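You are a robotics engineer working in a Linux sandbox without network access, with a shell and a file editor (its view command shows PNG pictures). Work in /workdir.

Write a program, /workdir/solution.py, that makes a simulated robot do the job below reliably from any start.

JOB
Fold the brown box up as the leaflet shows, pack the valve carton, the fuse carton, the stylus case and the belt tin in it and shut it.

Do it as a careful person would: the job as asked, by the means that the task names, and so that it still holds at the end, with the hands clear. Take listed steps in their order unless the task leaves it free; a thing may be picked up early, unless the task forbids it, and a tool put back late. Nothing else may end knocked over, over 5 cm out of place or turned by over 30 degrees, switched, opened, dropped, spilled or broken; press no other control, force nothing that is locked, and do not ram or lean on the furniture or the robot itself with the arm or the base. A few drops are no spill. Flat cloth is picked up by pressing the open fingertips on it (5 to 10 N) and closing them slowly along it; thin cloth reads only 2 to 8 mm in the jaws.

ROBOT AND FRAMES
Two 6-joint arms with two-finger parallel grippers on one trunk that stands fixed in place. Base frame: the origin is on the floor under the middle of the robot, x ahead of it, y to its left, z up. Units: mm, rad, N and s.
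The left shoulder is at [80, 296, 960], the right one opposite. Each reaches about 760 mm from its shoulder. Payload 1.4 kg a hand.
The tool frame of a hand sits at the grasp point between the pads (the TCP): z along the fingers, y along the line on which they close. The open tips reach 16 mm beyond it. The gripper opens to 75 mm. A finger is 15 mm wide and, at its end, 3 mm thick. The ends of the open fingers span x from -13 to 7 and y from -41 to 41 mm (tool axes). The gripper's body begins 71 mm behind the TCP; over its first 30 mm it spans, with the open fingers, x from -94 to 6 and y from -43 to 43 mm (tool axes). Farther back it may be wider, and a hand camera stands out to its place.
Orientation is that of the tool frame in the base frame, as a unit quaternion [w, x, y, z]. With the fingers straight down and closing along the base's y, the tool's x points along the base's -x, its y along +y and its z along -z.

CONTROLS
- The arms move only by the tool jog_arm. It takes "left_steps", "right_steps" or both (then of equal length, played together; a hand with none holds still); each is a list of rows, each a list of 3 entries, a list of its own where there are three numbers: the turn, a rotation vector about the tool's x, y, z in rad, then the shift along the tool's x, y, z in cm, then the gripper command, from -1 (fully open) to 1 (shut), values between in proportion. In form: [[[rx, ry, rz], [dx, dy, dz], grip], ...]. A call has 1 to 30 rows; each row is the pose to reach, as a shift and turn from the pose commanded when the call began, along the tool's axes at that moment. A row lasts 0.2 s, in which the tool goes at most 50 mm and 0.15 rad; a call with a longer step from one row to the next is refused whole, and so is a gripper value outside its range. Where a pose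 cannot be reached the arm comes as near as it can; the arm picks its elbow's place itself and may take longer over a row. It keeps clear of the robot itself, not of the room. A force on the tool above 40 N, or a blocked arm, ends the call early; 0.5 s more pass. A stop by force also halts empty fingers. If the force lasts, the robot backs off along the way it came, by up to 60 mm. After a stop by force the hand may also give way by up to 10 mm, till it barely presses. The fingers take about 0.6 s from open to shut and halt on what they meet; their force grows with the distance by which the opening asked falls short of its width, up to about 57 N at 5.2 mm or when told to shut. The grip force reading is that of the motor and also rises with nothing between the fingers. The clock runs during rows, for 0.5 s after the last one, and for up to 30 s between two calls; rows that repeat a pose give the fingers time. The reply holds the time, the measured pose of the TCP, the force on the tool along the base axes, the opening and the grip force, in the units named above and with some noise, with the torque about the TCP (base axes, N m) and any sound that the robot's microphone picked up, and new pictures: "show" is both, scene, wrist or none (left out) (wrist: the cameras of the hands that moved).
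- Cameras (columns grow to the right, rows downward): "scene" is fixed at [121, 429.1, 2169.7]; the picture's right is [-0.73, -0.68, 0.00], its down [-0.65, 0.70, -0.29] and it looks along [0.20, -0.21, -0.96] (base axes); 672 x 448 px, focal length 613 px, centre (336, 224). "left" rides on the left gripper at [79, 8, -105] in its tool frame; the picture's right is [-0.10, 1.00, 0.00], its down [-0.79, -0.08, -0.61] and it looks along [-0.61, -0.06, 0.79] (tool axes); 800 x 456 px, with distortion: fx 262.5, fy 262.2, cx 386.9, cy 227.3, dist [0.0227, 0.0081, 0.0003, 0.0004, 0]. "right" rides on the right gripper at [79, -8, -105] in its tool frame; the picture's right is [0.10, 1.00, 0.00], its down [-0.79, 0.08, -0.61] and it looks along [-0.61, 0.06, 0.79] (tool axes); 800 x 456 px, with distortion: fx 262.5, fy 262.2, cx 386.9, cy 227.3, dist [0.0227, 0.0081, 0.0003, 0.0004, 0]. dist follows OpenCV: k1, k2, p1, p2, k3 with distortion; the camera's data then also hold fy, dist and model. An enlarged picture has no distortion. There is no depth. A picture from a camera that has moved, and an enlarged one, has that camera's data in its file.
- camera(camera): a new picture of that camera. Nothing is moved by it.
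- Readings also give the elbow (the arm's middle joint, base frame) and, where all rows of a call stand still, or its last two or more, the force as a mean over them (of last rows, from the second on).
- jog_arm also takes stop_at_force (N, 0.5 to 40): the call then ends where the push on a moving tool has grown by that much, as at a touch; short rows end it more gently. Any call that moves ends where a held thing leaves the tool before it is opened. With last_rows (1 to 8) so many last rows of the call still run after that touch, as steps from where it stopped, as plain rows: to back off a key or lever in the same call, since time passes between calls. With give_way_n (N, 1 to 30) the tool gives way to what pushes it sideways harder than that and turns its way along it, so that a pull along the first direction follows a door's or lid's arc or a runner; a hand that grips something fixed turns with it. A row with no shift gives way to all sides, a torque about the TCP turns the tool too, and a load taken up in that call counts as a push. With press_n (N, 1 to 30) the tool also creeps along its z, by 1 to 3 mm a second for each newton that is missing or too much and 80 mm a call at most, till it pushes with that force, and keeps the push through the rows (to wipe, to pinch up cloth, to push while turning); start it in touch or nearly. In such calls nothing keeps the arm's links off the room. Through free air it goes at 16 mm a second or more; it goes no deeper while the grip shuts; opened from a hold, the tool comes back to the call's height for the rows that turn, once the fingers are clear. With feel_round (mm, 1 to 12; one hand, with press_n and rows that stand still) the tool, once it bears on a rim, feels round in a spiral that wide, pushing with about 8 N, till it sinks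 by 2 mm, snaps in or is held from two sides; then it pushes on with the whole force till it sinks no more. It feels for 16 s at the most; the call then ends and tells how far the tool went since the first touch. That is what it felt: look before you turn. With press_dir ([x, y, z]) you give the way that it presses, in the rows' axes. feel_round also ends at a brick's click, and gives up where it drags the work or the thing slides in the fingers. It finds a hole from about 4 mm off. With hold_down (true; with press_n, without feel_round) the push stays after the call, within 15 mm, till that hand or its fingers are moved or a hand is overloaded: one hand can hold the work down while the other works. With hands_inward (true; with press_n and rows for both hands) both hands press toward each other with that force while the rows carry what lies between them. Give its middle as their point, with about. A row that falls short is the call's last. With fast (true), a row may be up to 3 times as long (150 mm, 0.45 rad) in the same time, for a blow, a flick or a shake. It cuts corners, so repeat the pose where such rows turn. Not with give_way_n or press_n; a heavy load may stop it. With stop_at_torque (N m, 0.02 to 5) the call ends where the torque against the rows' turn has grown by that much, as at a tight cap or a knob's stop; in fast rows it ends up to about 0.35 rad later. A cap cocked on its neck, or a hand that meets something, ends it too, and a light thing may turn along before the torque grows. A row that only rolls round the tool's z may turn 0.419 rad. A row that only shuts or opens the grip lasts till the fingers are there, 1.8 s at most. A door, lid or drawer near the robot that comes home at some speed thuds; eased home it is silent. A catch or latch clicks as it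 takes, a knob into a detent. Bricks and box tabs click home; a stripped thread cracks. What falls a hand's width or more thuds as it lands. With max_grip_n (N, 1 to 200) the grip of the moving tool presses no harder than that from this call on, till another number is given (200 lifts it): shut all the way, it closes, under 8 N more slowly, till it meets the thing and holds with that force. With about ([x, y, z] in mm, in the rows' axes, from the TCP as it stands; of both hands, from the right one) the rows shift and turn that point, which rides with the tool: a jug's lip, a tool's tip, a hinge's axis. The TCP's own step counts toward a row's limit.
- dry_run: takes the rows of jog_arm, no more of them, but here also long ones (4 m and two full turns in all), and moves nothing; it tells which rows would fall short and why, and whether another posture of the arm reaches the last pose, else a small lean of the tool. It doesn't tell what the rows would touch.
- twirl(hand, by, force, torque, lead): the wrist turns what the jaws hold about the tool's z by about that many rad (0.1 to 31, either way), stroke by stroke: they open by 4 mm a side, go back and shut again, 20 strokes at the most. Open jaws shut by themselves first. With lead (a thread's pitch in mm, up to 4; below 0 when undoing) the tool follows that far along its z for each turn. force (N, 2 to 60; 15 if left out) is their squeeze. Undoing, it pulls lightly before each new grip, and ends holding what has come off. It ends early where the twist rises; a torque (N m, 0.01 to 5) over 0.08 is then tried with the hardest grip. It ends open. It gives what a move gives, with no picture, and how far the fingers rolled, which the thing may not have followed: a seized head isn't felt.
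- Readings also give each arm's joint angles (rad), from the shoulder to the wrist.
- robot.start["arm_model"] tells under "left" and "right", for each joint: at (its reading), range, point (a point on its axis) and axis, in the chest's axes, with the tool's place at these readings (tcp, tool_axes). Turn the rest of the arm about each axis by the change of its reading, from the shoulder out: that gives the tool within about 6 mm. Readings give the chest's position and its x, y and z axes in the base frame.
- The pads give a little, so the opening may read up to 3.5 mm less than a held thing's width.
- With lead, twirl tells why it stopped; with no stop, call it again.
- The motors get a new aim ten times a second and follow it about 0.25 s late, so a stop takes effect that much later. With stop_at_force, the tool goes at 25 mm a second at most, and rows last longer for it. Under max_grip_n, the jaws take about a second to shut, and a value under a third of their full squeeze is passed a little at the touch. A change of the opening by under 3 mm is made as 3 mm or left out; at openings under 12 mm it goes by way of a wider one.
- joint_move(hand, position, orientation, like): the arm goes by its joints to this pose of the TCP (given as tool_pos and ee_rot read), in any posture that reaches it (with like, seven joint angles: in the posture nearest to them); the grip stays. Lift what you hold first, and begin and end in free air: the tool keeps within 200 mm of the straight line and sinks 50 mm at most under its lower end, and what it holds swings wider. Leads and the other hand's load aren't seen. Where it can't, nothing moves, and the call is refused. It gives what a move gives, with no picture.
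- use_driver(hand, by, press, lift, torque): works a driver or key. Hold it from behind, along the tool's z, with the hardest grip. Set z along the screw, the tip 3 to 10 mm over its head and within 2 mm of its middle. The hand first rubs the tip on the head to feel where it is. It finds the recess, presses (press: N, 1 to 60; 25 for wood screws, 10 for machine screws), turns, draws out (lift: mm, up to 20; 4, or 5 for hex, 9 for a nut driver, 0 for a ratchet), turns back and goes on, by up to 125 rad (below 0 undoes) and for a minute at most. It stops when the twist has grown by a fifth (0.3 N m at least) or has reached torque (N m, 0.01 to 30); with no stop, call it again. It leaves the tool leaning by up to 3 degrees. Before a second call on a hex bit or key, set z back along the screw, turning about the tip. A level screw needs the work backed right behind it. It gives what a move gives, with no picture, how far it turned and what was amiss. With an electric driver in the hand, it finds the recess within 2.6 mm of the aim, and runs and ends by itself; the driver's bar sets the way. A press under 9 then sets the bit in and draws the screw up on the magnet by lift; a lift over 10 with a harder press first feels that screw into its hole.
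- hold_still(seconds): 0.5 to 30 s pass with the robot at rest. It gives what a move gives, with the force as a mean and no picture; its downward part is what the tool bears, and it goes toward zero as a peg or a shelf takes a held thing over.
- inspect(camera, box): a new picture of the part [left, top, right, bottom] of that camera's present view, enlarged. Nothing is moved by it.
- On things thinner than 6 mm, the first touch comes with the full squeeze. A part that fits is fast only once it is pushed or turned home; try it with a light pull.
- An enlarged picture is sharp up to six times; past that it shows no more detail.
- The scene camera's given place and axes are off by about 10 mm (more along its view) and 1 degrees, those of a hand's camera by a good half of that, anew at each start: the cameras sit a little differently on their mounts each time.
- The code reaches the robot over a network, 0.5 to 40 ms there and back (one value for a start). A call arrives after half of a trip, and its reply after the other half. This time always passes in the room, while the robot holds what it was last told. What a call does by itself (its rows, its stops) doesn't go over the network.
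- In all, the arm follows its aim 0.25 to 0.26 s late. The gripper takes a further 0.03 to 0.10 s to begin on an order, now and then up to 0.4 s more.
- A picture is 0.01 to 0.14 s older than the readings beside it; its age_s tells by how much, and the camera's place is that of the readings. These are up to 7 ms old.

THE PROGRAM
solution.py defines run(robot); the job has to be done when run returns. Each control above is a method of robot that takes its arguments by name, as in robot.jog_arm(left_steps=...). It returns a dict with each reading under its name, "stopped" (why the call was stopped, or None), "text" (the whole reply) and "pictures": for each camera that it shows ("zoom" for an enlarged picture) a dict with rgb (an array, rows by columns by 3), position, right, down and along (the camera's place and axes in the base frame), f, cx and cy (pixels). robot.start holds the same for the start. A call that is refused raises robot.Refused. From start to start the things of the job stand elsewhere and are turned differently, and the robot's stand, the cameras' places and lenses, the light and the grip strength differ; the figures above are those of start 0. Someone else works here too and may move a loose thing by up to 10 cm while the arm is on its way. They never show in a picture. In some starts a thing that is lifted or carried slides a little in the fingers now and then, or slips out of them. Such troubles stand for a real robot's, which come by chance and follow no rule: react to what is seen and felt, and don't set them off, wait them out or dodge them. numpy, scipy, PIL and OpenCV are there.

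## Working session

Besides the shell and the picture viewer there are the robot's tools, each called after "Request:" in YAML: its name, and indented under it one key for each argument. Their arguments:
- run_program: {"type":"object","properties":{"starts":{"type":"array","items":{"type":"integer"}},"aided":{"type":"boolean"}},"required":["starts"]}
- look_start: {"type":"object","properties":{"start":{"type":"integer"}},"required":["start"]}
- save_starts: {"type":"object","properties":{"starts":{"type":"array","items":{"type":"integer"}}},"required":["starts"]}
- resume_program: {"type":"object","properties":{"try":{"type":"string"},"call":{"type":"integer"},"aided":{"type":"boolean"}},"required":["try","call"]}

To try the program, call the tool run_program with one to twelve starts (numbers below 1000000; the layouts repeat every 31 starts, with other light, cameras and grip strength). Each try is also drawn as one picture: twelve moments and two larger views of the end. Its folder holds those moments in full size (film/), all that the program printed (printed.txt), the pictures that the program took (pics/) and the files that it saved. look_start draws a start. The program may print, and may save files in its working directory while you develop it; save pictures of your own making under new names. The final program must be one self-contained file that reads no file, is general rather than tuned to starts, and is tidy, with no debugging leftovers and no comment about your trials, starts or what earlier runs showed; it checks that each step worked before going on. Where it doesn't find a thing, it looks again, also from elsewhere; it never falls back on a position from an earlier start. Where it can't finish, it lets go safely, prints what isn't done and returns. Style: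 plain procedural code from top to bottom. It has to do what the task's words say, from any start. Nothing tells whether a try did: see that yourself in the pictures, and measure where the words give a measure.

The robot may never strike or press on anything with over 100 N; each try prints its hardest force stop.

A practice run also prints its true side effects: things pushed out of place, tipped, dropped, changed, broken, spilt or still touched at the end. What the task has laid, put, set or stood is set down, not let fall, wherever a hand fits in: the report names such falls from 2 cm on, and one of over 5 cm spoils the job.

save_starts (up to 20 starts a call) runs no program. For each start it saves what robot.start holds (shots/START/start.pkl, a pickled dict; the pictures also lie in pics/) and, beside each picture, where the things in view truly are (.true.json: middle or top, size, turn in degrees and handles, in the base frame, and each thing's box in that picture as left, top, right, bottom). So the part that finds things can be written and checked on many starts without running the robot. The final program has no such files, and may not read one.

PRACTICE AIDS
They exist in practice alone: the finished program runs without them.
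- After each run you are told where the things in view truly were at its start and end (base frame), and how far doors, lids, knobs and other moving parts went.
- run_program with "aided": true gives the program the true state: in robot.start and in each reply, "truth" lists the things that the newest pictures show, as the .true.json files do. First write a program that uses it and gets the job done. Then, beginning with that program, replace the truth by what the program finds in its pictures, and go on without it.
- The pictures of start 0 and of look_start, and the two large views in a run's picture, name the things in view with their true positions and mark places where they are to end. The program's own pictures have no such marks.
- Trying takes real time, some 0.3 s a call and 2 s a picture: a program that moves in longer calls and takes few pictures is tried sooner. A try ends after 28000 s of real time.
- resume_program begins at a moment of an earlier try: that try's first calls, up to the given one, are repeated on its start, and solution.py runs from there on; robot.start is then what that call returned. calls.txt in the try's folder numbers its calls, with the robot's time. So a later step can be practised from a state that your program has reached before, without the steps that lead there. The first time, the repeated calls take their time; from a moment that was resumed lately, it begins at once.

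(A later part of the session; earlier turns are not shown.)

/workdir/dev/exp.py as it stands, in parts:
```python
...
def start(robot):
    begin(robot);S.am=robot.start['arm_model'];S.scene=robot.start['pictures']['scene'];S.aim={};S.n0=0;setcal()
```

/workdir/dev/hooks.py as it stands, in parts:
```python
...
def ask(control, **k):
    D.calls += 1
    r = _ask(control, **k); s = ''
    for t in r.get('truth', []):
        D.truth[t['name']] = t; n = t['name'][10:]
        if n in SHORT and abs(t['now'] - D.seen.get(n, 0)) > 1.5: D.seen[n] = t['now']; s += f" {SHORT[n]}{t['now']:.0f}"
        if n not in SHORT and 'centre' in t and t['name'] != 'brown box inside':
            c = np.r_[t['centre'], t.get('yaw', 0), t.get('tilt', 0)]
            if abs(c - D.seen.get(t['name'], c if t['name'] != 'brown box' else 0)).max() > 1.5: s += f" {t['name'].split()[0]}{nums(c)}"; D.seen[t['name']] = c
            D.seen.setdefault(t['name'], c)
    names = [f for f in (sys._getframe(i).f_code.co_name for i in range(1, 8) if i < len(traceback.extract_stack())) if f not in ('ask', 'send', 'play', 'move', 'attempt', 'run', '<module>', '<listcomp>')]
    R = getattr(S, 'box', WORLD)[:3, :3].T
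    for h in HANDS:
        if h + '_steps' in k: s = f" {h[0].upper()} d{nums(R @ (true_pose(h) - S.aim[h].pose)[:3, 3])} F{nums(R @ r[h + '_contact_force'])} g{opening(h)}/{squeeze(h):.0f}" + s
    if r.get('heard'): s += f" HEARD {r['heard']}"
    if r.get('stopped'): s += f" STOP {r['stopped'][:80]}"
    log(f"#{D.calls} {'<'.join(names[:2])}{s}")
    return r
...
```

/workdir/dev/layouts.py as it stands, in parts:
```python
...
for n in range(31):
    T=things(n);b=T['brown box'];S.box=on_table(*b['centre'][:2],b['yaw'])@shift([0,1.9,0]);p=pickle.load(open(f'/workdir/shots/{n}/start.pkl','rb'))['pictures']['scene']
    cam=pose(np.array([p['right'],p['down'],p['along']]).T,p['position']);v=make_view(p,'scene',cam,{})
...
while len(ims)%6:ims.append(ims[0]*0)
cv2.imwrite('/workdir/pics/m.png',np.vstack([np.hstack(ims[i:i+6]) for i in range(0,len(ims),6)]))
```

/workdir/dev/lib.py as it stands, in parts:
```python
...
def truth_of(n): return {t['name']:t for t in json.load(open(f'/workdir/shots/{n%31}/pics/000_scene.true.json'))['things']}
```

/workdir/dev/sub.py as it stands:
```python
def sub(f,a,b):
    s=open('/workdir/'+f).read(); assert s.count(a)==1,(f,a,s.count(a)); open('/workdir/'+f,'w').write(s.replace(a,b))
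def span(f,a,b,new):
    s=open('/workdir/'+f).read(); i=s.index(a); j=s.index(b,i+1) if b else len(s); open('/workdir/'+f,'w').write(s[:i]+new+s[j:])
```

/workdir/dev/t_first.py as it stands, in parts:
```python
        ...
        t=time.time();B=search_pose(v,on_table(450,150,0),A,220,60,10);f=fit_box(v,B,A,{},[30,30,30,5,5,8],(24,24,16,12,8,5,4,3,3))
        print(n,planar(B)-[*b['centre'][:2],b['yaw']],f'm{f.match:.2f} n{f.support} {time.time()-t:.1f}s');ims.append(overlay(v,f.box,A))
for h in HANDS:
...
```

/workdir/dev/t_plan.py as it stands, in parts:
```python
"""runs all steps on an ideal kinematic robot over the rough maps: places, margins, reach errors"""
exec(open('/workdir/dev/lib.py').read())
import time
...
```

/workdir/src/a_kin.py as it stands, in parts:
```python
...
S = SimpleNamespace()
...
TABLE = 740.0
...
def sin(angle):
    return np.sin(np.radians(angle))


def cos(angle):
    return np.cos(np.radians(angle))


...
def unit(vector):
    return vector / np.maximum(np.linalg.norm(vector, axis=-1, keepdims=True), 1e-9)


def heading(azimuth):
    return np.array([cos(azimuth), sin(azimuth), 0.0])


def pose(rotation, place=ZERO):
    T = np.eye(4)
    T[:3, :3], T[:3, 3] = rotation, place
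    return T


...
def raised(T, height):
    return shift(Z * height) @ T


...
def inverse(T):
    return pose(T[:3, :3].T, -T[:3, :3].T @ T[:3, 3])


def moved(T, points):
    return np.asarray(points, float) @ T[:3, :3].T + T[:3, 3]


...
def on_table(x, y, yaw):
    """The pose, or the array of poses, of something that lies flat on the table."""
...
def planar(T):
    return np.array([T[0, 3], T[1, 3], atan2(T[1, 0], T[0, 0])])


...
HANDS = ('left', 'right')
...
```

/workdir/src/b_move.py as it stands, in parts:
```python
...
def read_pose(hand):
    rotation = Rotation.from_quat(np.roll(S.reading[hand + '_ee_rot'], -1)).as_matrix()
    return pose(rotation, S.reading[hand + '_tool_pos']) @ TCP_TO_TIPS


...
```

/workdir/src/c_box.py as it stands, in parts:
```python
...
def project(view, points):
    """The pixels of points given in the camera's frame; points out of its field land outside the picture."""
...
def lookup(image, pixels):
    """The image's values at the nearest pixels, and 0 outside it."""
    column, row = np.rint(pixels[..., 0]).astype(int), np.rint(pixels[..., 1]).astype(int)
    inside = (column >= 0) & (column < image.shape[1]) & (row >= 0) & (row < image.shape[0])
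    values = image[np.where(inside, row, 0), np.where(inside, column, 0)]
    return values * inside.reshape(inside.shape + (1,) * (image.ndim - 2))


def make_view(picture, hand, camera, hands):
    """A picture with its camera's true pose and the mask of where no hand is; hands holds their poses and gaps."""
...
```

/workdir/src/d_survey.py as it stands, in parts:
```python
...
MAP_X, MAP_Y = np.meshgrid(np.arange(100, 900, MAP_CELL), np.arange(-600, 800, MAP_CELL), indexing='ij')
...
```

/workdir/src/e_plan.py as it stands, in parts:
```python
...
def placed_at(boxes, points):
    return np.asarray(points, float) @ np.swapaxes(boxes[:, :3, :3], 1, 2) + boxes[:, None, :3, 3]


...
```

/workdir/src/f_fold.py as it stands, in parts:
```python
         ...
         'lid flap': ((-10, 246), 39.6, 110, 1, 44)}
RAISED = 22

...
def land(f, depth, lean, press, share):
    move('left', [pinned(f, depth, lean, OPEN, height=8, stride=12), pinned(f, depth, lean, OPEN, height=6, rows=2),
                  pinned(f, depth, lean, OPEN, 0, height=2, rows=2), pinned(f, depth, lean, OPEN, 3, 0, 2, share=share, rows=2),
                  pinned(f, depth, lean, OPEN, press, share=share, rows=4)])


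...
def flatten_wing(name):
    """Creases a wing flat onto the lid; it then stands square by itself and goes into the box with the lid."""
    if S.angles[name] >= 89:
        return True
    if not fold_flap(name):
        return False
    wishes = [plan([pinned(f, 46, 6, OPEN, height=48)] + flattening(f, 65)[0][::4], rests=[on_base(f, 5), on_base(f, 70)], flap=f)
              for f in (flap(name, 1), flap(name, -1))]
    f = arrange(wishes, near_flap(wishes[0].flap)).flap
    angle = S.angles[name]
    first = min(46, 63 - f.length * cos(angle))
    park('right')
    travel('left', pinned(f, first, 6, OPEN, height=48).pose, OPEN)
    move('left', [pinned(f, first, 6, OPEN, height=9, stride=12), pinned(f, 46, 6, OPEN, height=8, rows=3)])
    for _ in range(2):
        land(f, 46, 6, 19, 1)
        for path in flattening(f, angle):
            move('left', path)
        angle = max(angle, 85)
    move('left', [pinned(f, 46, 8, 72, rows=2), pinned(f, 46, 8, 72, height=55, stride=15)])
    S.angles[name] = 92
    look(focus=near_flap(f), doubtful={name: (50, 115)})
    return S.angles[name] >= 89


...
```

```bash
cd /workdir
python3 - <<'E'
exec(open('/workdir/dev/sub.py').read())
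sub('src/f_fold.py',"    for _ in range(2):\n        land(f, 46","    for _ in range(3 if angle < 80 else 2):\n        land(f, 46")
s=open('/workdir/src/f_fold.py').read().replace(">= 89",">= SQUARE").replace("RAISED = 22","RAISED, SQUARE = 22, 88");open('/workdir/src/f_fold.py','w').write(s)
import json,glob,numpy as np,cv2
tiles=[]
for n in range(31):
    f=glob.glob(f'/workdir/shots/{n}/pics/*scene.true.json')[0];T=json.load(open(f))
    if n==0: print(T if isinstance(T,dict) and 0 else [t for t in (T if isinstance(T,list) else T['things']) if 'brown' not in t['name']])
    T=T if isinstance(T,list) else T['things']
    print(n,' | '.join(f"{t['name'].split()[0]} {[round(v) for v in t['centre'][:2]]} {t['yaw']:.0f} {[round(v) for v in t['size']] if n%10==0 else ''}" for t in T if 'brown' not in t['name']))
E
```

```text
[{'name': 'valve carton', 'centre': [431.0, -20.0, 762.0], 'size': [68.0, 24.0, 24.0], 'yaw': -90.0, 'tilt': 0, 'foot_top_z': [750.0, 774.0], 'box': [359, 172, 385, 200]}, {'name': 'fuse carton', 'centre': [498.0, -52.0, 762.0], 'size': [68.0, 24.0, 24.0], 'yaw': -105.0, 'tilt': 0, 'foot_top_z': [750.0, 774.0], 'box': [346, 147, 375, 172]}, {'name': 'stylus case', 'centre': [571.0, -24.0, 760.0], 'size': [42.0, 30.0, 20.0], 'yaw': -84.0, 'tilt': 0, 'foot_top_z': [750.0, 770.0], 'box': [322, 138, 341, 159]}, {'name': 'belt tin', 'centre': [642.0, -62.0, 759.0], 'size': [47.0, 47.0, 19.0], 'yaw': -96.0, 'tilt': 0, 'foot_top_z': [750.0, 769.0], 'box': [312, 111, 331, 131]}]
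0 valve [431, -20] -90 [68, 24, 24] | fuse [498, -52] -105 [68, 24, 24] | stylus [571, -24] -84 [42, 30, 20] | belt [642, -62] -96 [47, 47, 19]
1 valve [323, -82] -84  | fuse [393, -107] -99  | stylus [463, -71] -78  | belt [538, -101] -90  | putty [520, -325] -100  | record [615, -325] -8 
2 valve [302, -117] -84  | fuse [371, -142] -99  | stylus [442, -107] -78  | belt [516, -137] -90  | putty [520, -375] -100 
3 valve [357, -269] 7  | fuse [381, -198] -8  | stylus [345, -129] 13  | belt [374, -53] 1  | order [365, -153] 1  | putty [520, -325] -100 
4 valve [428, -56] -118  | fuse [472, -116] -133  | stylus [550, -125] -112  | belt [596, -192] -124  | order [518, -128] -124 
5 valve [548, -310] 101  | fuse [476, -291] 86  | stylus [409, -332] 107  | belt [332, -309] 95  | order [433, -310] 95 
6 valve [328, -46] -86  | fuse [397, -74] -101  | stylus [469, -42] -80  | belt [542, -75] -92 
7 valve [595, -106] 97  | fuse [525, -82] 82  | stylus [455, -118] 103  | belt [380, -89] 91  | order [480, -97] 91 
8 valve [550, -174] 110  | fuse [476, -167] 95  | stylus [416, -217] 116  | belt [336, -206] 104  | order [436, -192] 104  | putty [520, -425] -100 
9 valve [364, -198] -78  | fuse [436, -216] -93  | stylus [502, -175] -72  | belt [580, -197] -84 
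10 valve [328, -103] -89 [68, 24, 24] | fuse [395, -134] -104 [68, 24, 24] | stylus [468, -105] -83 [42, 30, 20] | belt [540, -142] -95 [47, 47, 19] | order [442, -123] -95 [170, 310, 10]
11 valve [376, -237] -108  | fuse [430, -288] -123  | stylus [508, -284] -102  | belt [565, -342] -114  | order [477, -293] -114 
12 valve [303, -31] -87  | fuse [371, -60] -102  | stylus [443, -29] -81  | belt [517, -63] -93  | putty [520, -275] -100  | wooden [625, -440] -90  | record [615, -275] -8 
13 valve [363, -157] -87  | fuse [432, -186] -102  | stylus [503, -155] -81  | belt [577, -189] -93  | order [477, -174] -93 
14 valve [322, -25] -101  | fuse [382, -69] -116  | stylus [459, -56] -95  | belt [522, -106] -107  | putty [520, -275] -100 
15 valve [640, -262] 95  | fuse [571, -235] 80  | stylus [500, -268] 101  | belt [426, -237] 89 
16 valve [369, -139] -86  | fuse [438, -166] -101  | stylus [510, -134] -80  | belt [584, -167] -92  | order [484, -153] -92 
17 valve [352, -202] -82  | fuse [423, -225] -97  | stylus [491, -188] -76  | belt [567, -215] -88 
18 valve [657, -267] 91  | fuse [589, -236] 76  | stylus [516, -266] 97  | belt [444, -230] 85  | order [543, -248] 85 
19 valve [489, -73] 98  | fuse [418, -51] 83  | stylus [350, -88] 104  | belt [274, -61] 92  | putty [470, -275] -100 
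20 valve [359, -190] -88 [68, 24, 24] | fuse [427, -220] -103 [68, 24, 24] | stylus [499, -190] -82 [42, 30, 20] | belt [572, -225] -94 [47, 47, 19] | putty [570, -425] -100 [40, 40, 34]
21 valve [644, -190] 106  | fuse [571, -177] 90  | stylus [508, -223] 112  | belt [429, -206] 99 
22 valve [597, -176] 85  | fuse [533, -139] 70  | stylus [458, -160] 91  | belt [390, -116] 79 
23 valve [326, -165] -92  | fuse [392, -200] -107  | stylus [466, -175] -86  | belt [536, -215] -98 
24 valve [443, -376] 5  | fuse [470, -306] -11  | stylus [437, -235] 11  | belt [469, -161] -2  | order [456, -261] -2 
25 valve [492, -175] 110  | fuse [418, -168] 95  | stylus [359, -219] 116  | belt [279, -209] 104  | order [378, -194] 104  | putty [470, -375] -100 
26 valve [281, -64] -83  | fuse [351, -88] -98  | stylus [420, -52] -77  | belt [496, -81] -89  | order [396, -72] -89 
27 valve [421, -115] -103  | fuse [479, -161] -118  | stylus [556, -151] -97  | belt [617, -204] -109  | putty [620, -375] -100  | order [526, -162] -109 
28 valve [362, -67] -92  | fuse [428, -102] -107  | stylus [502, -76] -86  | belt [573, -116] -98 
29 valve [379, -152] -80  | fuse [451, -171] -95  | stylus [518, -131] -74  | belt [595, -155] -86  | order [495, -153] -86  | putty [570, -375] -100 
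30 valve [325, -222] -81 [68, 24, 24] | fuse [396, -244] -96 [68, 24, 24] | stylus [465, -206] -75 [42, 30, 20] | belt [541, -233] -87 [47, 47, 19]
```

```bash
cd /workdir && ls runs/071_start*/pics/*right.png runs/072_start2/pics/*right.png | head -40 | tr '\n' ' '; python3 - <<'E'
import json,glob,numpy as np,cv2
tiles=[]
for n in range(31):
    for cam in ('right',):
        f=glob.glob(f'/workdir/shots/{n}/pics/*{cam}.true.json')[0];T=json.load(open(f));T=T if isinstance(T,list) else T['things']
        B=np.array([t['box'] for t in T if t['name'] in('valve carton','fuse carton','stylus case','belt tin')])
        if len(B)==4 and len(tiles)<9:
            im=cv2.imread(f.replace('.true.json','.png'));l,t=B[:,:2].min(0)-25;r,b=B[:,2:].max(0)+25
            c=im[max(t,0):b,max(l,0):r];k=420/max(c.shape[:2]);c=cv2.resize(c,None,fx=k,fy=k,interpolation=cv2.INTER_CUBIC);o=np.zeros((422,422,3),'u1');o[:c.shape[0],:c.shape[1]]=c;tiles.append(o)
tiles+=[tiles[0]*0]*(9-len(tiles))
cv2.imwrite('/workdir/pics/m.png',np.vstack([np.hstack(tiles[i:i+3]) for i in (0,3,6)]))
E
```

```text
runs/071_start0/pics/000_right.png runs/071_start0/pics/031_right.png runs/071_start0/pics/034_right.png runs/071_start0/pics/038_right.png runs/071_start0/pics/041_right.png runs/071_start0/pics/044_right.png runs/071_start0/pics/046_right.png runs/071_start0/pics/049_right.png runs/071_start11/pics/000_right.png runs/071_start11/pics/031_right.png runs/071_start11/pics/034_right.png runs/071_start11/pics/037_right.png runs/071_start11/pics/039_right.png runs/071_start11/pics/042_right.png runs/071_start11/pics/044_right.png runs/071_start11/pics/047_right.png runs/071_start24/pics/000_right.png runs/071_start24/pics/032_right.png runs/071_start24/pics/035_right.png runs/071_start24/pics/038_right.png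 runs/071_start24/pics/040_right.png runs/071_start24/pics/043_right.png runs/071_start24/pics/045_right.png runs/071_start24/pics/048_right.png runs/071_start4/pics/000_right.png runs/071_start4/pics/031_right.png runs/071_start4/pics/034_right.png runs/071_start4/pics/037_right.png runs/071_start4/pics/039_right.png runs/071_start4/pics/042_right.png runs/071_start4/pics/044_right.png runs/071_start4/pics/047_right.png runs/072_start2/pics/000_right.png runs/072_start2/pics/032_right.png runs/072_start2/pics/035_right.png runs/072_start2/pics/038_right.png runs/072_start2/pics/041_right.png runs/072_start2/pics/044_right.png runs/072_start2/pics/047_right.png runs/072_start2/pics/050_right.png Traceback (most recent call last):
  File "<stdin>", line 6, in <module>
KeyError: 'box'
```

View /workdir/pics/m.png

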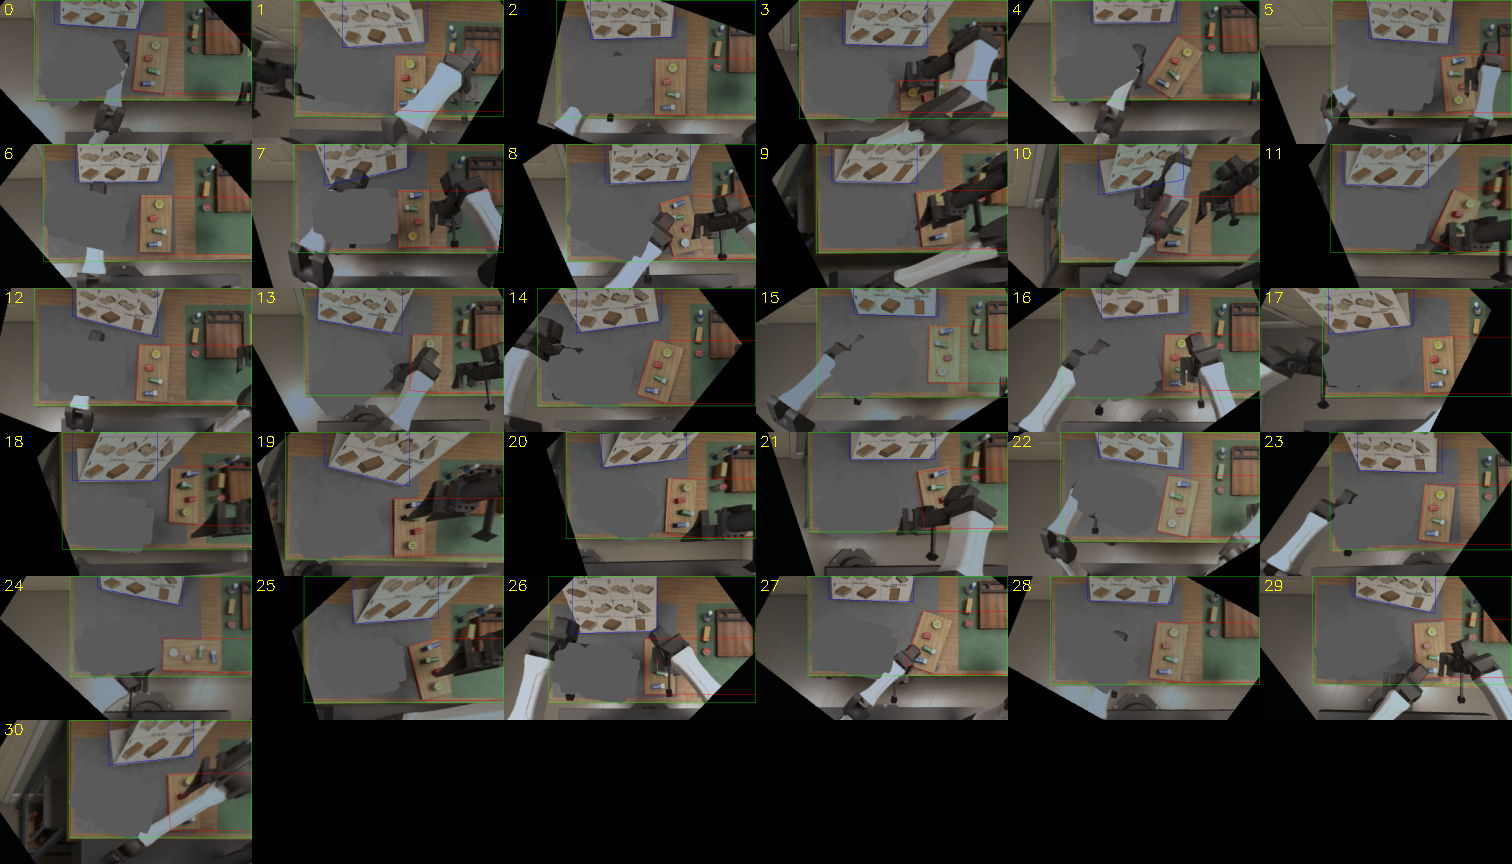

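```bash
cd /workdir && python3 - <<'E'
import json,glob,numpy as np,cv2
tiles=[]
for n in range(31):
    for cam in ('right',):
        f=glob.glob(f'/workdir/shots/{n}/pics/*{cam}.true.json')[0];T=json.load(open(f));T=T if isinstance(T,list) else T['things']
        B=np.array([t['box'] for t in T if t['name'] in('valve carton','fuse carton','stylus case','belt tin') and 'box' in t])
        if len(B)==4 and len(tiles)<12:
            im=cv2.imread(f.replace('.true.json','.png'));l,t=B[:,:2].min(0)-20;r,b=B[:,2:].max(0)+20
            c=im[max(t,0):b,max(l,0):r];k=360/max(c.shape[:2]);c=cv2.resize(c,None,fx=k,fy=k,interpolation=cv2.INTER_CUBIC);o=np.zeros((362,362,3),'u1');o[:c.shape[0],:c.shape[1]]=c;cv2.putText(o,str(n),(5,20),0,.7,(0,255,255),2);tiles.append(o)
tiles+=[tiles[0]*0]*(12-len(tiles))
cv2.imwrite('/workdir/pics/m.png',np.vstack([np.hstack(tiles[i:i+4]) for i in (0,4,8)]))
E
```

```text
(no output)
```

View /workdir/pics/m.png

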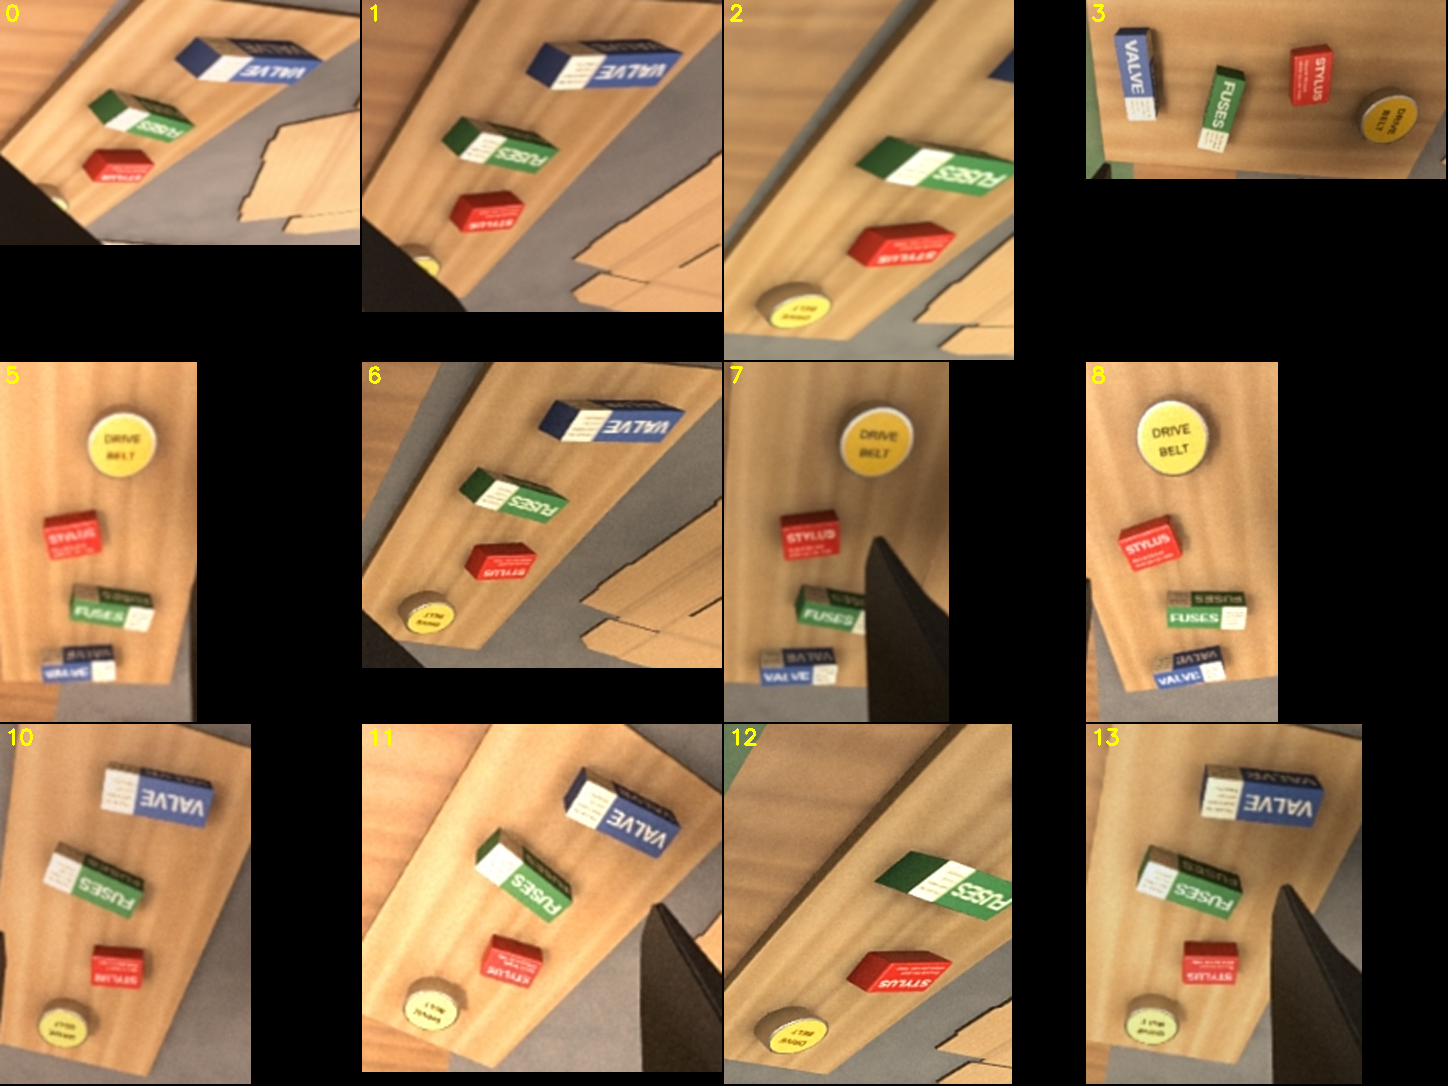

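```bash
cd /workdir && cat dev/lib.py | head -40; python3 - <<'E'
import json,pickle
s=pickle.load(open('/workdir/shots/3/start.pkl','rb'));print(s.keys(),s['pictures']['right'].keys())
print(open('/workdir/runs/075_start2/pics/'+sorted(__import__('os').listdir('/workdir/runs/075_start2/pics'))[0]).read()[:700])
L=pickle.load(open('/workdir/dev/layouts.pkl','rb'));print({k:(getattr(v,'shape',v)) for k,v in L[3].items()})
E
```

```text
"""loads src/*.py as a module namespace for offline work"""
import glob,pickle,sys,json,numpy as np
exec(''.join(open(f).read() for f in sorted(glob.glob('/workdir/src/*.py'))),globals())
np.set_printoptions(precision=1,suppress=True,linewidth=200)
def load_survey(d):
    st,shots=pickle.load(open(d+'/survey.pkl','rb'));vars(S).update(st);return shots
def truth_of(n): return {t['name']:t for t in json.load(open(f'/workdir/shots/{n%31}/pics/000_scene.true.json'))['things']}
dict_keys(['stopped', 'text', 'time', 'left_tool_pos', 'left_ee_rot', 'left_contact_force', 'left_torque', 'left_finger_gap', 'left_gripper_force', 'left_joint angles', 'left_elbow', 'right_tool_pos', 'right_ee_rot', 'right_contact_force', 'right_torque', 'right_finger_gap', 'right_gripper_force', 'right_joint angles', 'right_elbow', 'chest position', 'chest axes', 'pictures', 'arm_model']) dict_keys(['position', 'right', 'down', 'along', 'f', 'cx', 'cy', 'fy', 'dist', 'model', 'age_s', 'rgb'])
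{"position": [335.0, 222.0, 1017.5], "right": [0.4392, 0.8983, 0.0164], "down": [0.6854, -0.3468, 0.6403], "along": [0.5808, -0.2699, -0.768], "f": 262.5, "cx": 386.9, "cy": 227.3, "fy": 262.2, "dist": [0.0227, 0.0081, 0.0003, 0.0004, 0], "model": "radial", "age_s": 0.024}
{'box': (4, 4), 'near_edge': (), 'left_edge': (), 'from_board': (200, 350), 'from_leaflet': (200, 350), 'farthest': (), 'items': {'valve carton': array([[ 9.90268069e-01, -1.39173101e-01,  0.00000000e+00,
         3.58036451e+02],
       [ 1.39173101e-01,  9.90268069e-01,  0.00000000e+00,
        -2.68522764e+02],
       [ 0.00000000e+00,  0.00000000e+00,  1.00000000e+00,
         7.40000000e+02],
       [ 0.00000000e+00,  0.00000000e+00,  0.00000000e+00,
         1.00000000e+00]]), 'fuse carton': array([[ 9.90268069e-01,  1.39173101e-01,  0.00000000e+00,
         3.81335932e+02],
       [-1.39173101e-01,  9.90268069e-01,  0.00000000e+00,
        -1.97205626e+02],
       [ 0.00000000e+00,  0.00000000e+00,  1.00000000e+00,
         7.40000000e+02],
       [ 0.00000000e+00,  0.00000000e+00,  0.00000000e+00,
         1.00000000e+00]]), 'stylus case': array([[ 9.70295726e-01, -2.41921896e-01,  0.00000000e+00,
         3.44665304e+02],
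       [ 2.41921896e-01,  9.70295726e-01,  0.00000000e+00,
        -1.28030015e+02],
       [ 0.00000000e+00,  0.00000000e+00,  1.00000000e+00,
         7.40000000e+02],
       [ 0.00000000e+00,  0.00000000e+00,  0.00000000e+00,
         1.00000000e+00]]), 'belt tin': array([[ 9.99847695e-01, -1.74524064e-02,  0.00000000e+00,
         3.72748588e+02],
       [ 1.74524064e-02,  9.99847695e-01,  0.00000000e+00,
        -5.24566791e+01],
       [ 0.00000000e+00,  0.00000000e+00,  1.00000000e+00,
         7.40000000e+02],
       [ 0.00000000e+00,  0.00000000e+00,  0.00000000e+00,
         1.00000000e+00]])}}
```

```bash
cd /workdir && cat > src/g_things.py <<'E'
# ---------------------------------------------------------------- finding the things to be packed

BOARD, FLOOR = 10.0, 2.8


def rising(value, low, high):
    return np.clip((value - low) / (high - low), 0, 1)


def blueness(r, g, b):
    return rising((b - np.maximum(r, g)) / b, 0.1, 0.25)


def greenness(r, g, b):
    return rising((g - np.maximum(r, b)) / g, 0.1, 0.25)


def redness(r, g, b):
    return rising(1 - np.maximum(g, b) / r, 0.48, 0.6)


def yellowness(r, g, b):
    return rising(g / r - 0.3 * b / g, 0.68, 0.77) * rising(b / g, 0.88, 0.78) * rising(g / r, 1.35, 1.2)


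def thing(size, hue, spot, white_end=False):
    """spot is where it goes in the box, with its length along the box's y."""
    return SimpleNamespace(length=size[0], width=size[1], height=size[2], hue=hue, spot=spot, white_end=white_end,
                           round=size[0] == size[1])


THINGS = {'valve carton': thing((68, 24, 24), blueness, (-57, 0), True),
          'fuse carton': thing((68, 24, 24), greenness, (57, 0), True),
          'stylus case': thing((42, 30, 20), redness, (0, -19)),
          'belt tin': thing((47, 47, 19), yellowness, (0, 38))}


def top_pattern(length, width, round_):
    """Points on a top face and round it, with weights that sum to 1 for a perfect match, and which lie on it."""
    x, y = np.mgrid[-42:42.1:1.5, -30:30.1:1.5].reshape(2, -1)
    outside = np.hypot(x, y) - length / 2 + 1.5 if round_ else np.maximum(abs(x) - length / 2, abs(y) - width / 2)
    rim, core, ring = (outside > -3.5) & (outside < -0.4), outside <= -3.5, (outside > 0.4) & (outside < 5)
    weights = 0.55 * rim / rim.sum() + 0.45 * core / core.sum() - ring / ring.sum()
    pick = weights != 0
    return np.c_[x, y, 0 * x][pick], weights[pick]


def best_pose(view, likeness, pattern, start, height, reach, swing, step):
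    """The best score of a top face's pattern on a grid of poses round start, and that pose."""
    points, weights = pattern
    stride = 1 + 2 * int(step > 2)
    x, y, yaw = np.mgrid[-reach:reach + 0.1:step, -reach:reach + 0.1:step, -swing:swing + 0.1:3 * step].reshape(3, -1)
    poses = on_table(x + start[0], y + start[1], yaw + start[2])
    pixels = project(view, placed_at(inverse(view.pose) @ poses, points[::stride] + height * Z))
    scores = lookup(likeness, pixels) @ weights[::stride] * stride
    return scores.max(), planar(poses[scores.argmax()])


def level_under(view, colours, place):
    """How high what a thing stands on is: the box's floor, the grey mat, or else the board."""
    inside = moved(inverse(S.box), [*place[:2], TABLE])
    if abs(inside[0]) < 95 and abs(inside[1]) < 68:
        return FLOOR
    ring = np.r_[place[:2], TABLE] + 42 * heading(np.arange(0, 360, 10)[:, None, None].ravel()[0]) if 0 else None
    ring = np.array([np.r_[place[:2], TABLE] + 40 * heading(azimuth) for azimuth in range(0, 360, 10)])
    r, _, b = lookup(colours, project(view, moved(inverse(view.pose), ring))).T
    return 0.0 if np.mean(r < 1.25 * b) > 0.7 else BOARD


def sightings(view, name):
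    """Each place in a view where the thing seems to be: how well it matches, and the pose of its underside."""
    item, found = THINGS[name], []
    colours = (cv2.GaussianBlur(view.rgb, (0, 0), 0.7) + 6) / S.grey[view.hand]
    hue, light = item.hue(*colours.transpose(2, 0, 1)) * (view.room > 3), colours.max(2)
    white = rising(colours.min(2) / light, 0.66, 0.8) * (view.room > 3)
    joined = cv2.morphologyEx((hue > 0.5).astype('u1'), cv2.MORPH_CLOSE, np.ones((5, 5), 'u1'))
    count, labels, stats, middles = cv2.connectedComponentsWithStats(joined)
    for label in range(1, count):
        ray = view.pose[:3, :3] @ np.r_[(middles[label] - view.centre) / view.focal, 1]
        depth = (TABLE + BOARD + item.height - view.pose[2, 3]) / min(ray[2], -1e-6)
        place = view.pose[:3, 3] + depth * ray
        area = stats[label, 4] * (depth / view.focal[0]) ** 2 / max(-ray[2], 1e-6)
        if not (0.3 < area / (item.length * item.width) < 4 and depth < 450 and unit(ray)[2] < -0.5):
            continue
        lit = np.percentile(light[(labels == label) & (hue > 0.5)], 80)
        likeness = hue * rising(light / lit, 0.45, 0.85)
        likeness = np.maximum(likeness, white * rising(light / lit, *((1.0, 1.2) if item.white_end else (0.8, 0.95))))
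        level, pattern = level_under(view, colours, place), top_pattern(item.length, item.width, item.round)
        swing, height = 90 * (not item.round), level + item.height
        place = best_pose(view, cv2.GaussianBlur(likeness, (0, 0), 2), pattern, [*place[:2], 0], height, 24, swing, 3)[1]
        score, place = best_pose(view, likeness, pattern, place, height, 3, swing / 10, 0.75)
        disc = best_pose(view, likeness, top_pattern(44, 44, True), place, height, 6, 0, 1)[0]
        if item.round or score > disc:
            found.append((score, raised(on_table(*place), level)))
    return sorted(found, key=lambda sighting: -sighting[0])
E
sed -i '/if 0 else None/d' src/g_things.py
cat > dev/t_things.py <<'E'
exec(open('/workdir/dev/lib.py').read())
import time
tiles=[];S.errors={h:np.zeros(15) for h in HANDS}
for n in map(int,sys.argv[1:] or range(31)):
    s=pickle.load(open(f'/workdir/shots/{n}/start.pkl','rb'));S.reading=s;T=truth_of(n);b=T['brown box'];S.box=on_table(*b['centre'][:2],b['yaw'])
    for hand in HANDS:
        p=s['pictures'][hand];cam=pose(np.array([p['right'],p['down'],p['along']]).T,p['position'])
        view=make_view(p,hand,cam,{h:(read_pose(h),75) for h in HANDS})
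        cells=np.dstack([MAP_X,MAP_Y,MAP_X*0+TABLE])[(MAP_X>360)&(MAP_X<570)&(MAP_Y>-200)&(MAP_Y<400)];px=project(view,moved(inverse(cam),cells));c=lookup(view.rgb,px)[lookup(view.room,px)>10]+3
        if len(c)<200:continue
        br=c[:,0]/c[:,2];S.grey={hand:np.median(c[br<np.percentile(br,15)],0)}
        im=np.ascontiguousarray(p['rgb'][...,::-1]);im=cv2.resize(im,None,fx=2,fy=2);out=[];P=[];t=time.time()
        for name,item in THINGS.items():
            F=sightings(view,name)
            for sc,Tt in F:
                d=np.linalg.norm(Tt[:2,3]-T[name]['centre'][:2]) if name in T else -1
                dy=(planar(Tt)[2]-T[name]['yaw']+90)%180-90 if name in T and not item.round else 0
                out.append(f'{name[0]}{sc:.2f}/{d:.0f}/{dy:.0f}'+('m' if Tt[2,3]<745 else ''))
                if sc>.3:
                    o=[(item.length/2*cos(a),item.length/2*sin(a),item.height) for a in range(0,360,15)] if item.round else [(a*item.length/2,b*item.width/2,item.height) for a,b in((1,1),(1,-1),(-1,-1),(-1,1))]
                    q=project(view,moved(inverse(cam)@Tt,o))*2+.5;cv2.polylines(im,[np.rint(q).astype('i4')],True,(255,0,255),1);P.append(q)
        if out:print(n,hand[0],S.grey[hand],' '.join(out),f'{time.time()-t:.1f}s')
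        if len(P)>=3:
            P=np.vstack(P);l,t_=np.maximum(P.min(0).astype(int)-25,0);r,b_=P.max(0).astype(int)+25;c=im[t_:b_,l:r];k=300/max(c.shape[:2]);c=cv2.resize(c,None,fx=k,fy=k,interpolation=cv2.INTER_AREA);o=np.zeros((302,302,3),'u1');o[:c.shape[0],:c.shape[1]]=c;cv2.putText(o,f'{n}{hand[0]}',(5,20),0,.6,(0,255,255),2);tiles.append(o)
tiles=tiles[:20];tiles+=[tiles[0]*0]*(-len(tiles)%5)
cv2.imwrite('/workdir/pics/m.png',np.vstack([np.hstack(tiles[i:i+5]) for i in range(0,len(tiles),5)]))
E
python3 dev/t_things.py 2>&1 | cut -c1-200
```

```text
0 l [157. 143. 130.] v0.81/16/2 f0.61/24/-1 s0.24/12/48 b0.16/148/0 6.7s
0 r [164. 148. 136.] v0.51/37/-14 f0.75/35/6 f0.60/42/-1 f0.24/285/17 f0.24/446/-82 f0.16/674/15m f0.16/392/20 f0.11/603/17m b0.25/174/0 10.4s
1 l [133.  118.5 104. ] v0.88/8/-2 f0.76/12/2 b0.21/141/0 b0.07/245/0 4.6s
1 r [147. 129. 115.] v0.72/41/3 f0.67/40/2 f0.19/489/50m f0.16/697/63m f0.15/434/52m f0.12/698/14m f0.10/550/7 f0.07/594/-81m f0.04/500/-14m f0.04/597/70m s0.43/270/46m s0.41/57/22 b0.32/406/0m b0.19/
2 l [250. 195. 132.] v0.79/8/-4m s0.28/33/26m b0.51/34/0m 3.5s
2 r [157. 149. 129.] f0.73/25/0 f0.68/32/4 f0.18/563/50m s0.47/31/-1 b0.35/323/0m b0.18/385/0 4.8s
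3 l [146. 128. 111.] v0.89/13/-0 f0.82/12/-1 s0.56/8/0 b0.41/5/0 b0.38/151/0 b0.36/251/0 3.7s
3 r [142. 127. 109.] v0.85/10/-0 f0.93/8/1 f0.31/109/8 f0.19/267/-73 s0.70/9/0 b0.16/302/0 b0.09/398/0m 7.3s
4 l [105.  98.  96.] v0.81/3/6 f0.75/5/7 s0.53/14/2 b0.79/15/0 b0.35/147/0 3.7s
4 r [120. 115. 115.] v0.71/40/1 f0.75/44/2 s0.51/39/-5 b0.33/177/0 3.9s
5 l [162. 151. 142.] f0.65/13/-0 s0.54/14/1 b0.84/8/0 b0.33/140/0 2.7s
5 r [184. 160. 142.] f0.73/13/-3 f0.23/491/60 f0.18/261/8 f0.15/305/6m s0.38/17/-12 b0.92/8/0 b0.39/141/0 4.3s
6 l [115. 102.  90.] v0.91/27/3 f0.86/26/2 s0.70/24/1 b0.28/124/0 2.2s
6 r [122. 110.  95.] v0.84/18/0 f0.77/22/-0 b0.26/138/0 2.2s
7 l [193.  171.5 122. ] v0.37/474/-9 s0.47/7/-2 b0.54/7/0 b0.26/158/0 4.0s
7 r [233. 187. 129.] v0.51/339/-0 v0.33/322/11 s0.28/14/0m b0.81/14/0m 2.8s
8 l [141.  124.5 109. ] f0.19/310/36 s0.49/19/-6 b0.79/14/0 b0.18/174/0 2.2s
8 r [125. 114.  98.] v0.69/22/2 f0.78/16/-3 s0.49/17/-1 b0.93/13/0 b0.38/136/0 b0.18/384/0 3.6s
9 l [159. 149. 139.] v0.77/37/-1 f0.65/49/-2 s0.21/35/83 b0.22/136/0 2.3s
9 r [161. 156. 149.] v0.70/50/2 f0.65/48/1 f0.19/744/-87m f0.17/423/52m f0.12/479/88 f0.06/723/10m b0.26/144/0 b0.20/766/0 b0.03/342/0m 5.1s
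10 l [113. 102.  92.] v0.81/9/-1 f0.66/8/0 s0.46/8/-0 b0.80/12/0 b0.19/148/0 4.9s
10 r [118.  101.5  87. ] v0.90/18/-6 f0.78/10/-6 f0.44/206/-83 s0.42/8/-7 b0.84/4/0 b0.16/330/0 5.5s
11 l [159. 141. 125.] v0.66/22/2 f0.63/24/-1 s0.57/17/-22 b0.19/112/0 2.9s
11 r [192. 169. 149.] v0.86/12/0 f0.75/14/-1 f0.15/312/31m s0.37/23/-8 b0.71/20/0 b0.43/526/0 b0.21/159/0 b0.13/109/0 3.0s
12 l [150. 136. 119.] v0.89/17/-1 f0.73/23/1 s0.52/22/0 b0.33/262/0 b0.22/128/0 3.6s
12 r [142. 134. 117.] f0.81/34/-2 f0.66/10/-2 f0.23/251/10 f0.09/412/44m f0.06/415/28m s0.68/11/0 b0.85/12/0 b0.18/380/0m 6.0s
13 l [178. 159. 140.] v0.85/16/2 f0.64/20/3 f0.22/164/55 b0.26/653/0 b0.21/138/0 5.0s
13 r [114.  107.5  95. ] v0.90/6/-3 f0.86/1/-4 f0.24/210/52m f0.22/473/66 f0.14/349/8 f0.13/317/8m s0.43/9/-4 b0.83/6/0 6.1s
14 l [149. 133. 118.] v0.87/17/-2 f0.68/23/-3 s0.44/22/-4 b0.26/152/0 b0.18/163/0 3.8s
14 r [154. 135. 118.] f0.87/20/-6 f0.82/20/-3 f0.11/561/30m s0.47/34/-6 b0.89/22/0 4.8s
15 l [147. 138. 128.] f0.51/39/3 s0.47/48/-2 b0.70/22/0 b0.31/118/0 1.7s
15 r [163. 145. 133.] f0.26/329/12 f0.20/782/-73m f0.13/448/48m f0.11/427/48 f0.10/600/12m b0.73/37/0 b0.28/717/0 6.3s
16 l [147. 134. 115.] v0.74/17/-2 f0.54/27/-2 s0.56/28/-3 b0.18/136/0 3.5s
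16 r [142. 137. 126.] v0.90/5/0 f0.86/6/2 f0.16/375/13 s0.64/9/1 b0.87/8/0 b0.23/314/0m 6.2s
17 l [128. 116. 105.] v0.87/19/1 f0.81/22/2 s0.47/28/-0 b0.38/30/0 b0.22/154/0 3.5s
17 r [132.5 118.  105. ] v0.84/23/-1 f0.79/22/0 b0.35/154/0 b0.00/529/0m 2.3s
18 l [174. 157. 141.] s0.36/50/-7 b0.84/31/0 b0.41/507/0 b0.26/482/0 b0.25/413/0m 1.0s
18 r [161. 148. 135.] s0.30/18/-12 b0.89/7/0 b0.17/255/0m 3.1s
19 l [158. 148. 134.] v0.73/12/3 f0.88/11/2 s0.40/10/4 b0.83/16/0 b0.38/161/0 5.9s
19 r [131. 116. 103.] v0.73/41/3 f0.83/39/2 f0.19/562/16 f0.07/556/70m s0.46/37/2 b0.77/33/0 b0.25/121/0 7.5s
20 l [135. 130. 118.] v0.86/10/0 f0.80/11/2 f0.21/184/11 b0.35/148/0 8.2s
20 r [156. 145. 127.] v0.85/8/0 f0.81/9/-0 f0.18/704/65 f0.16/375/44 f0.16/413/54m f0.15/632/11 f0.12/504/11 f0.09/563/-77m f0.06/581/83m f0.05/680/78m b0.37/151/0 11.9s
21 l [147. 131. 119.] s0.35/4/5 b0.85/7/0 0.9s
21 r [137. 127. 116.] f0.20/812/54 f0.16/537/40 f0.15/785/7 f0.13/677/0 b0.83/25/0 b0.17/613/0 b0.15/293/0 5.5s
22 l [162. 148. 138.] f0.77/33/-0 s0.39/11/4 b0.38/187/0 b0.26/156/0 1.4s
22 r [164. 150. 136.] f0.70/37/-2 s0.42/50/-8 b0.21/291/0 b0.17/445/0m b0.15/162/0 b0.10/380/0m 2.9s
23 l [128.5 114.   95. ] v0.90/2/-0 f0.60/5/-1 s0.60/6/-2 b0.80/14/0 b0.20/172/0 2.3s
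23 r [146. 131. 118.] v0.70/42/2 f0.70/46/1 f0.16/552/28m f0.10/661/24m f0.09/462/-32m f0.08/675/-66m f0.07/405/-66m b0.16/287/0m 5.5s
24 l [215. 184. 163.] f0.54/40/-0 s0.55/12/0 b0.32/136/0 b0.31/104/0 b0.22/214/0 b0.22/345/0m b0.21/171/0 2.9s
24 r [194. 171. 154.] f0.47/5/-5 f0.23/605/-38m f0.21/353/-81m f0.20/531/-38m f0.12/488/-84 f0.10/537/18 f0.05/601/58m s0.46/23/-29 b0.23/498/0 b0.15/479/0 8.8s
25 l [193. 171. 154.] f0.80/30/-3 s0.26/19/10 b0.39/382/0 b0.37/143/0 b0.33/529/0 b0.32/473/0 b0.22/533/0 b0.20/364/0m 3.2s
25 r [157. 139. 125.] v0.70/19/2 f0.83/14/-0 f0.18/169/80 f0.16/304/-5m f0.15/433/-5m f0.07/261/-23m b0.38/165/0 b0.14/154/0 6.5s
26 l [119. 110. 104.] v0.86/41/-2 f0.85/41/-1 s0.72/42/-2 b0.72/47/0 2.8s
26 r [121. 110. 102.] v0.94/17/4 f0.93/13/4 s0.79/13/3 b0.79/9/0 b0.33/213/0 b0.30/310/0 b0.29/369/0 b0.09/359/0m 3.7s
27 l [147. 130. 111.] v0.52/25/6 b0.10/314/0 2.0s
27 r [120. 115. 104.] v0.66/35/-7 f0.73/32/-6 f0.26/251/26 b0.10/496/0 3.7s
28 l [171. 162. 148.] v0.79/28/-2 f0.55/32/-3 s0.38/34/84 b0.53/41/0 b0.38/425/0 b0.31/477/0 b0.22/153/0 b0.08/371/0m 5.2s
28 r [193. 171. 152.] v0.73/41/2 f0.78/41/6 f0.20/384/19m f0.18/522/26m f0.17/772/-64m f0.15/669/19m f0.10/587/17m f0.05/606/48m s0.38/60/32 b0.21/176/0 b0.18/734/0 12.8s
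29 l [108.  98.  92.] v0.73/20/6 f0.16/200/10 2.7s
29 r [113. 104.  98.] v0.89/8/1 f0.85/11/3 f0.21/414/59m f0.19/338/57 f0.12/302/5m s0.42/18/2 b0.77/20/0 7.3s
30 l [144. 129. 117.] v0.86/7/2 f0.78/5/2 s0.56/13/1 b0.21/146/0 7.6s
30 r [158. 140. 126.] v0.89/11/2 f0.81/12/2 b0.36/152/0 6.4s
```

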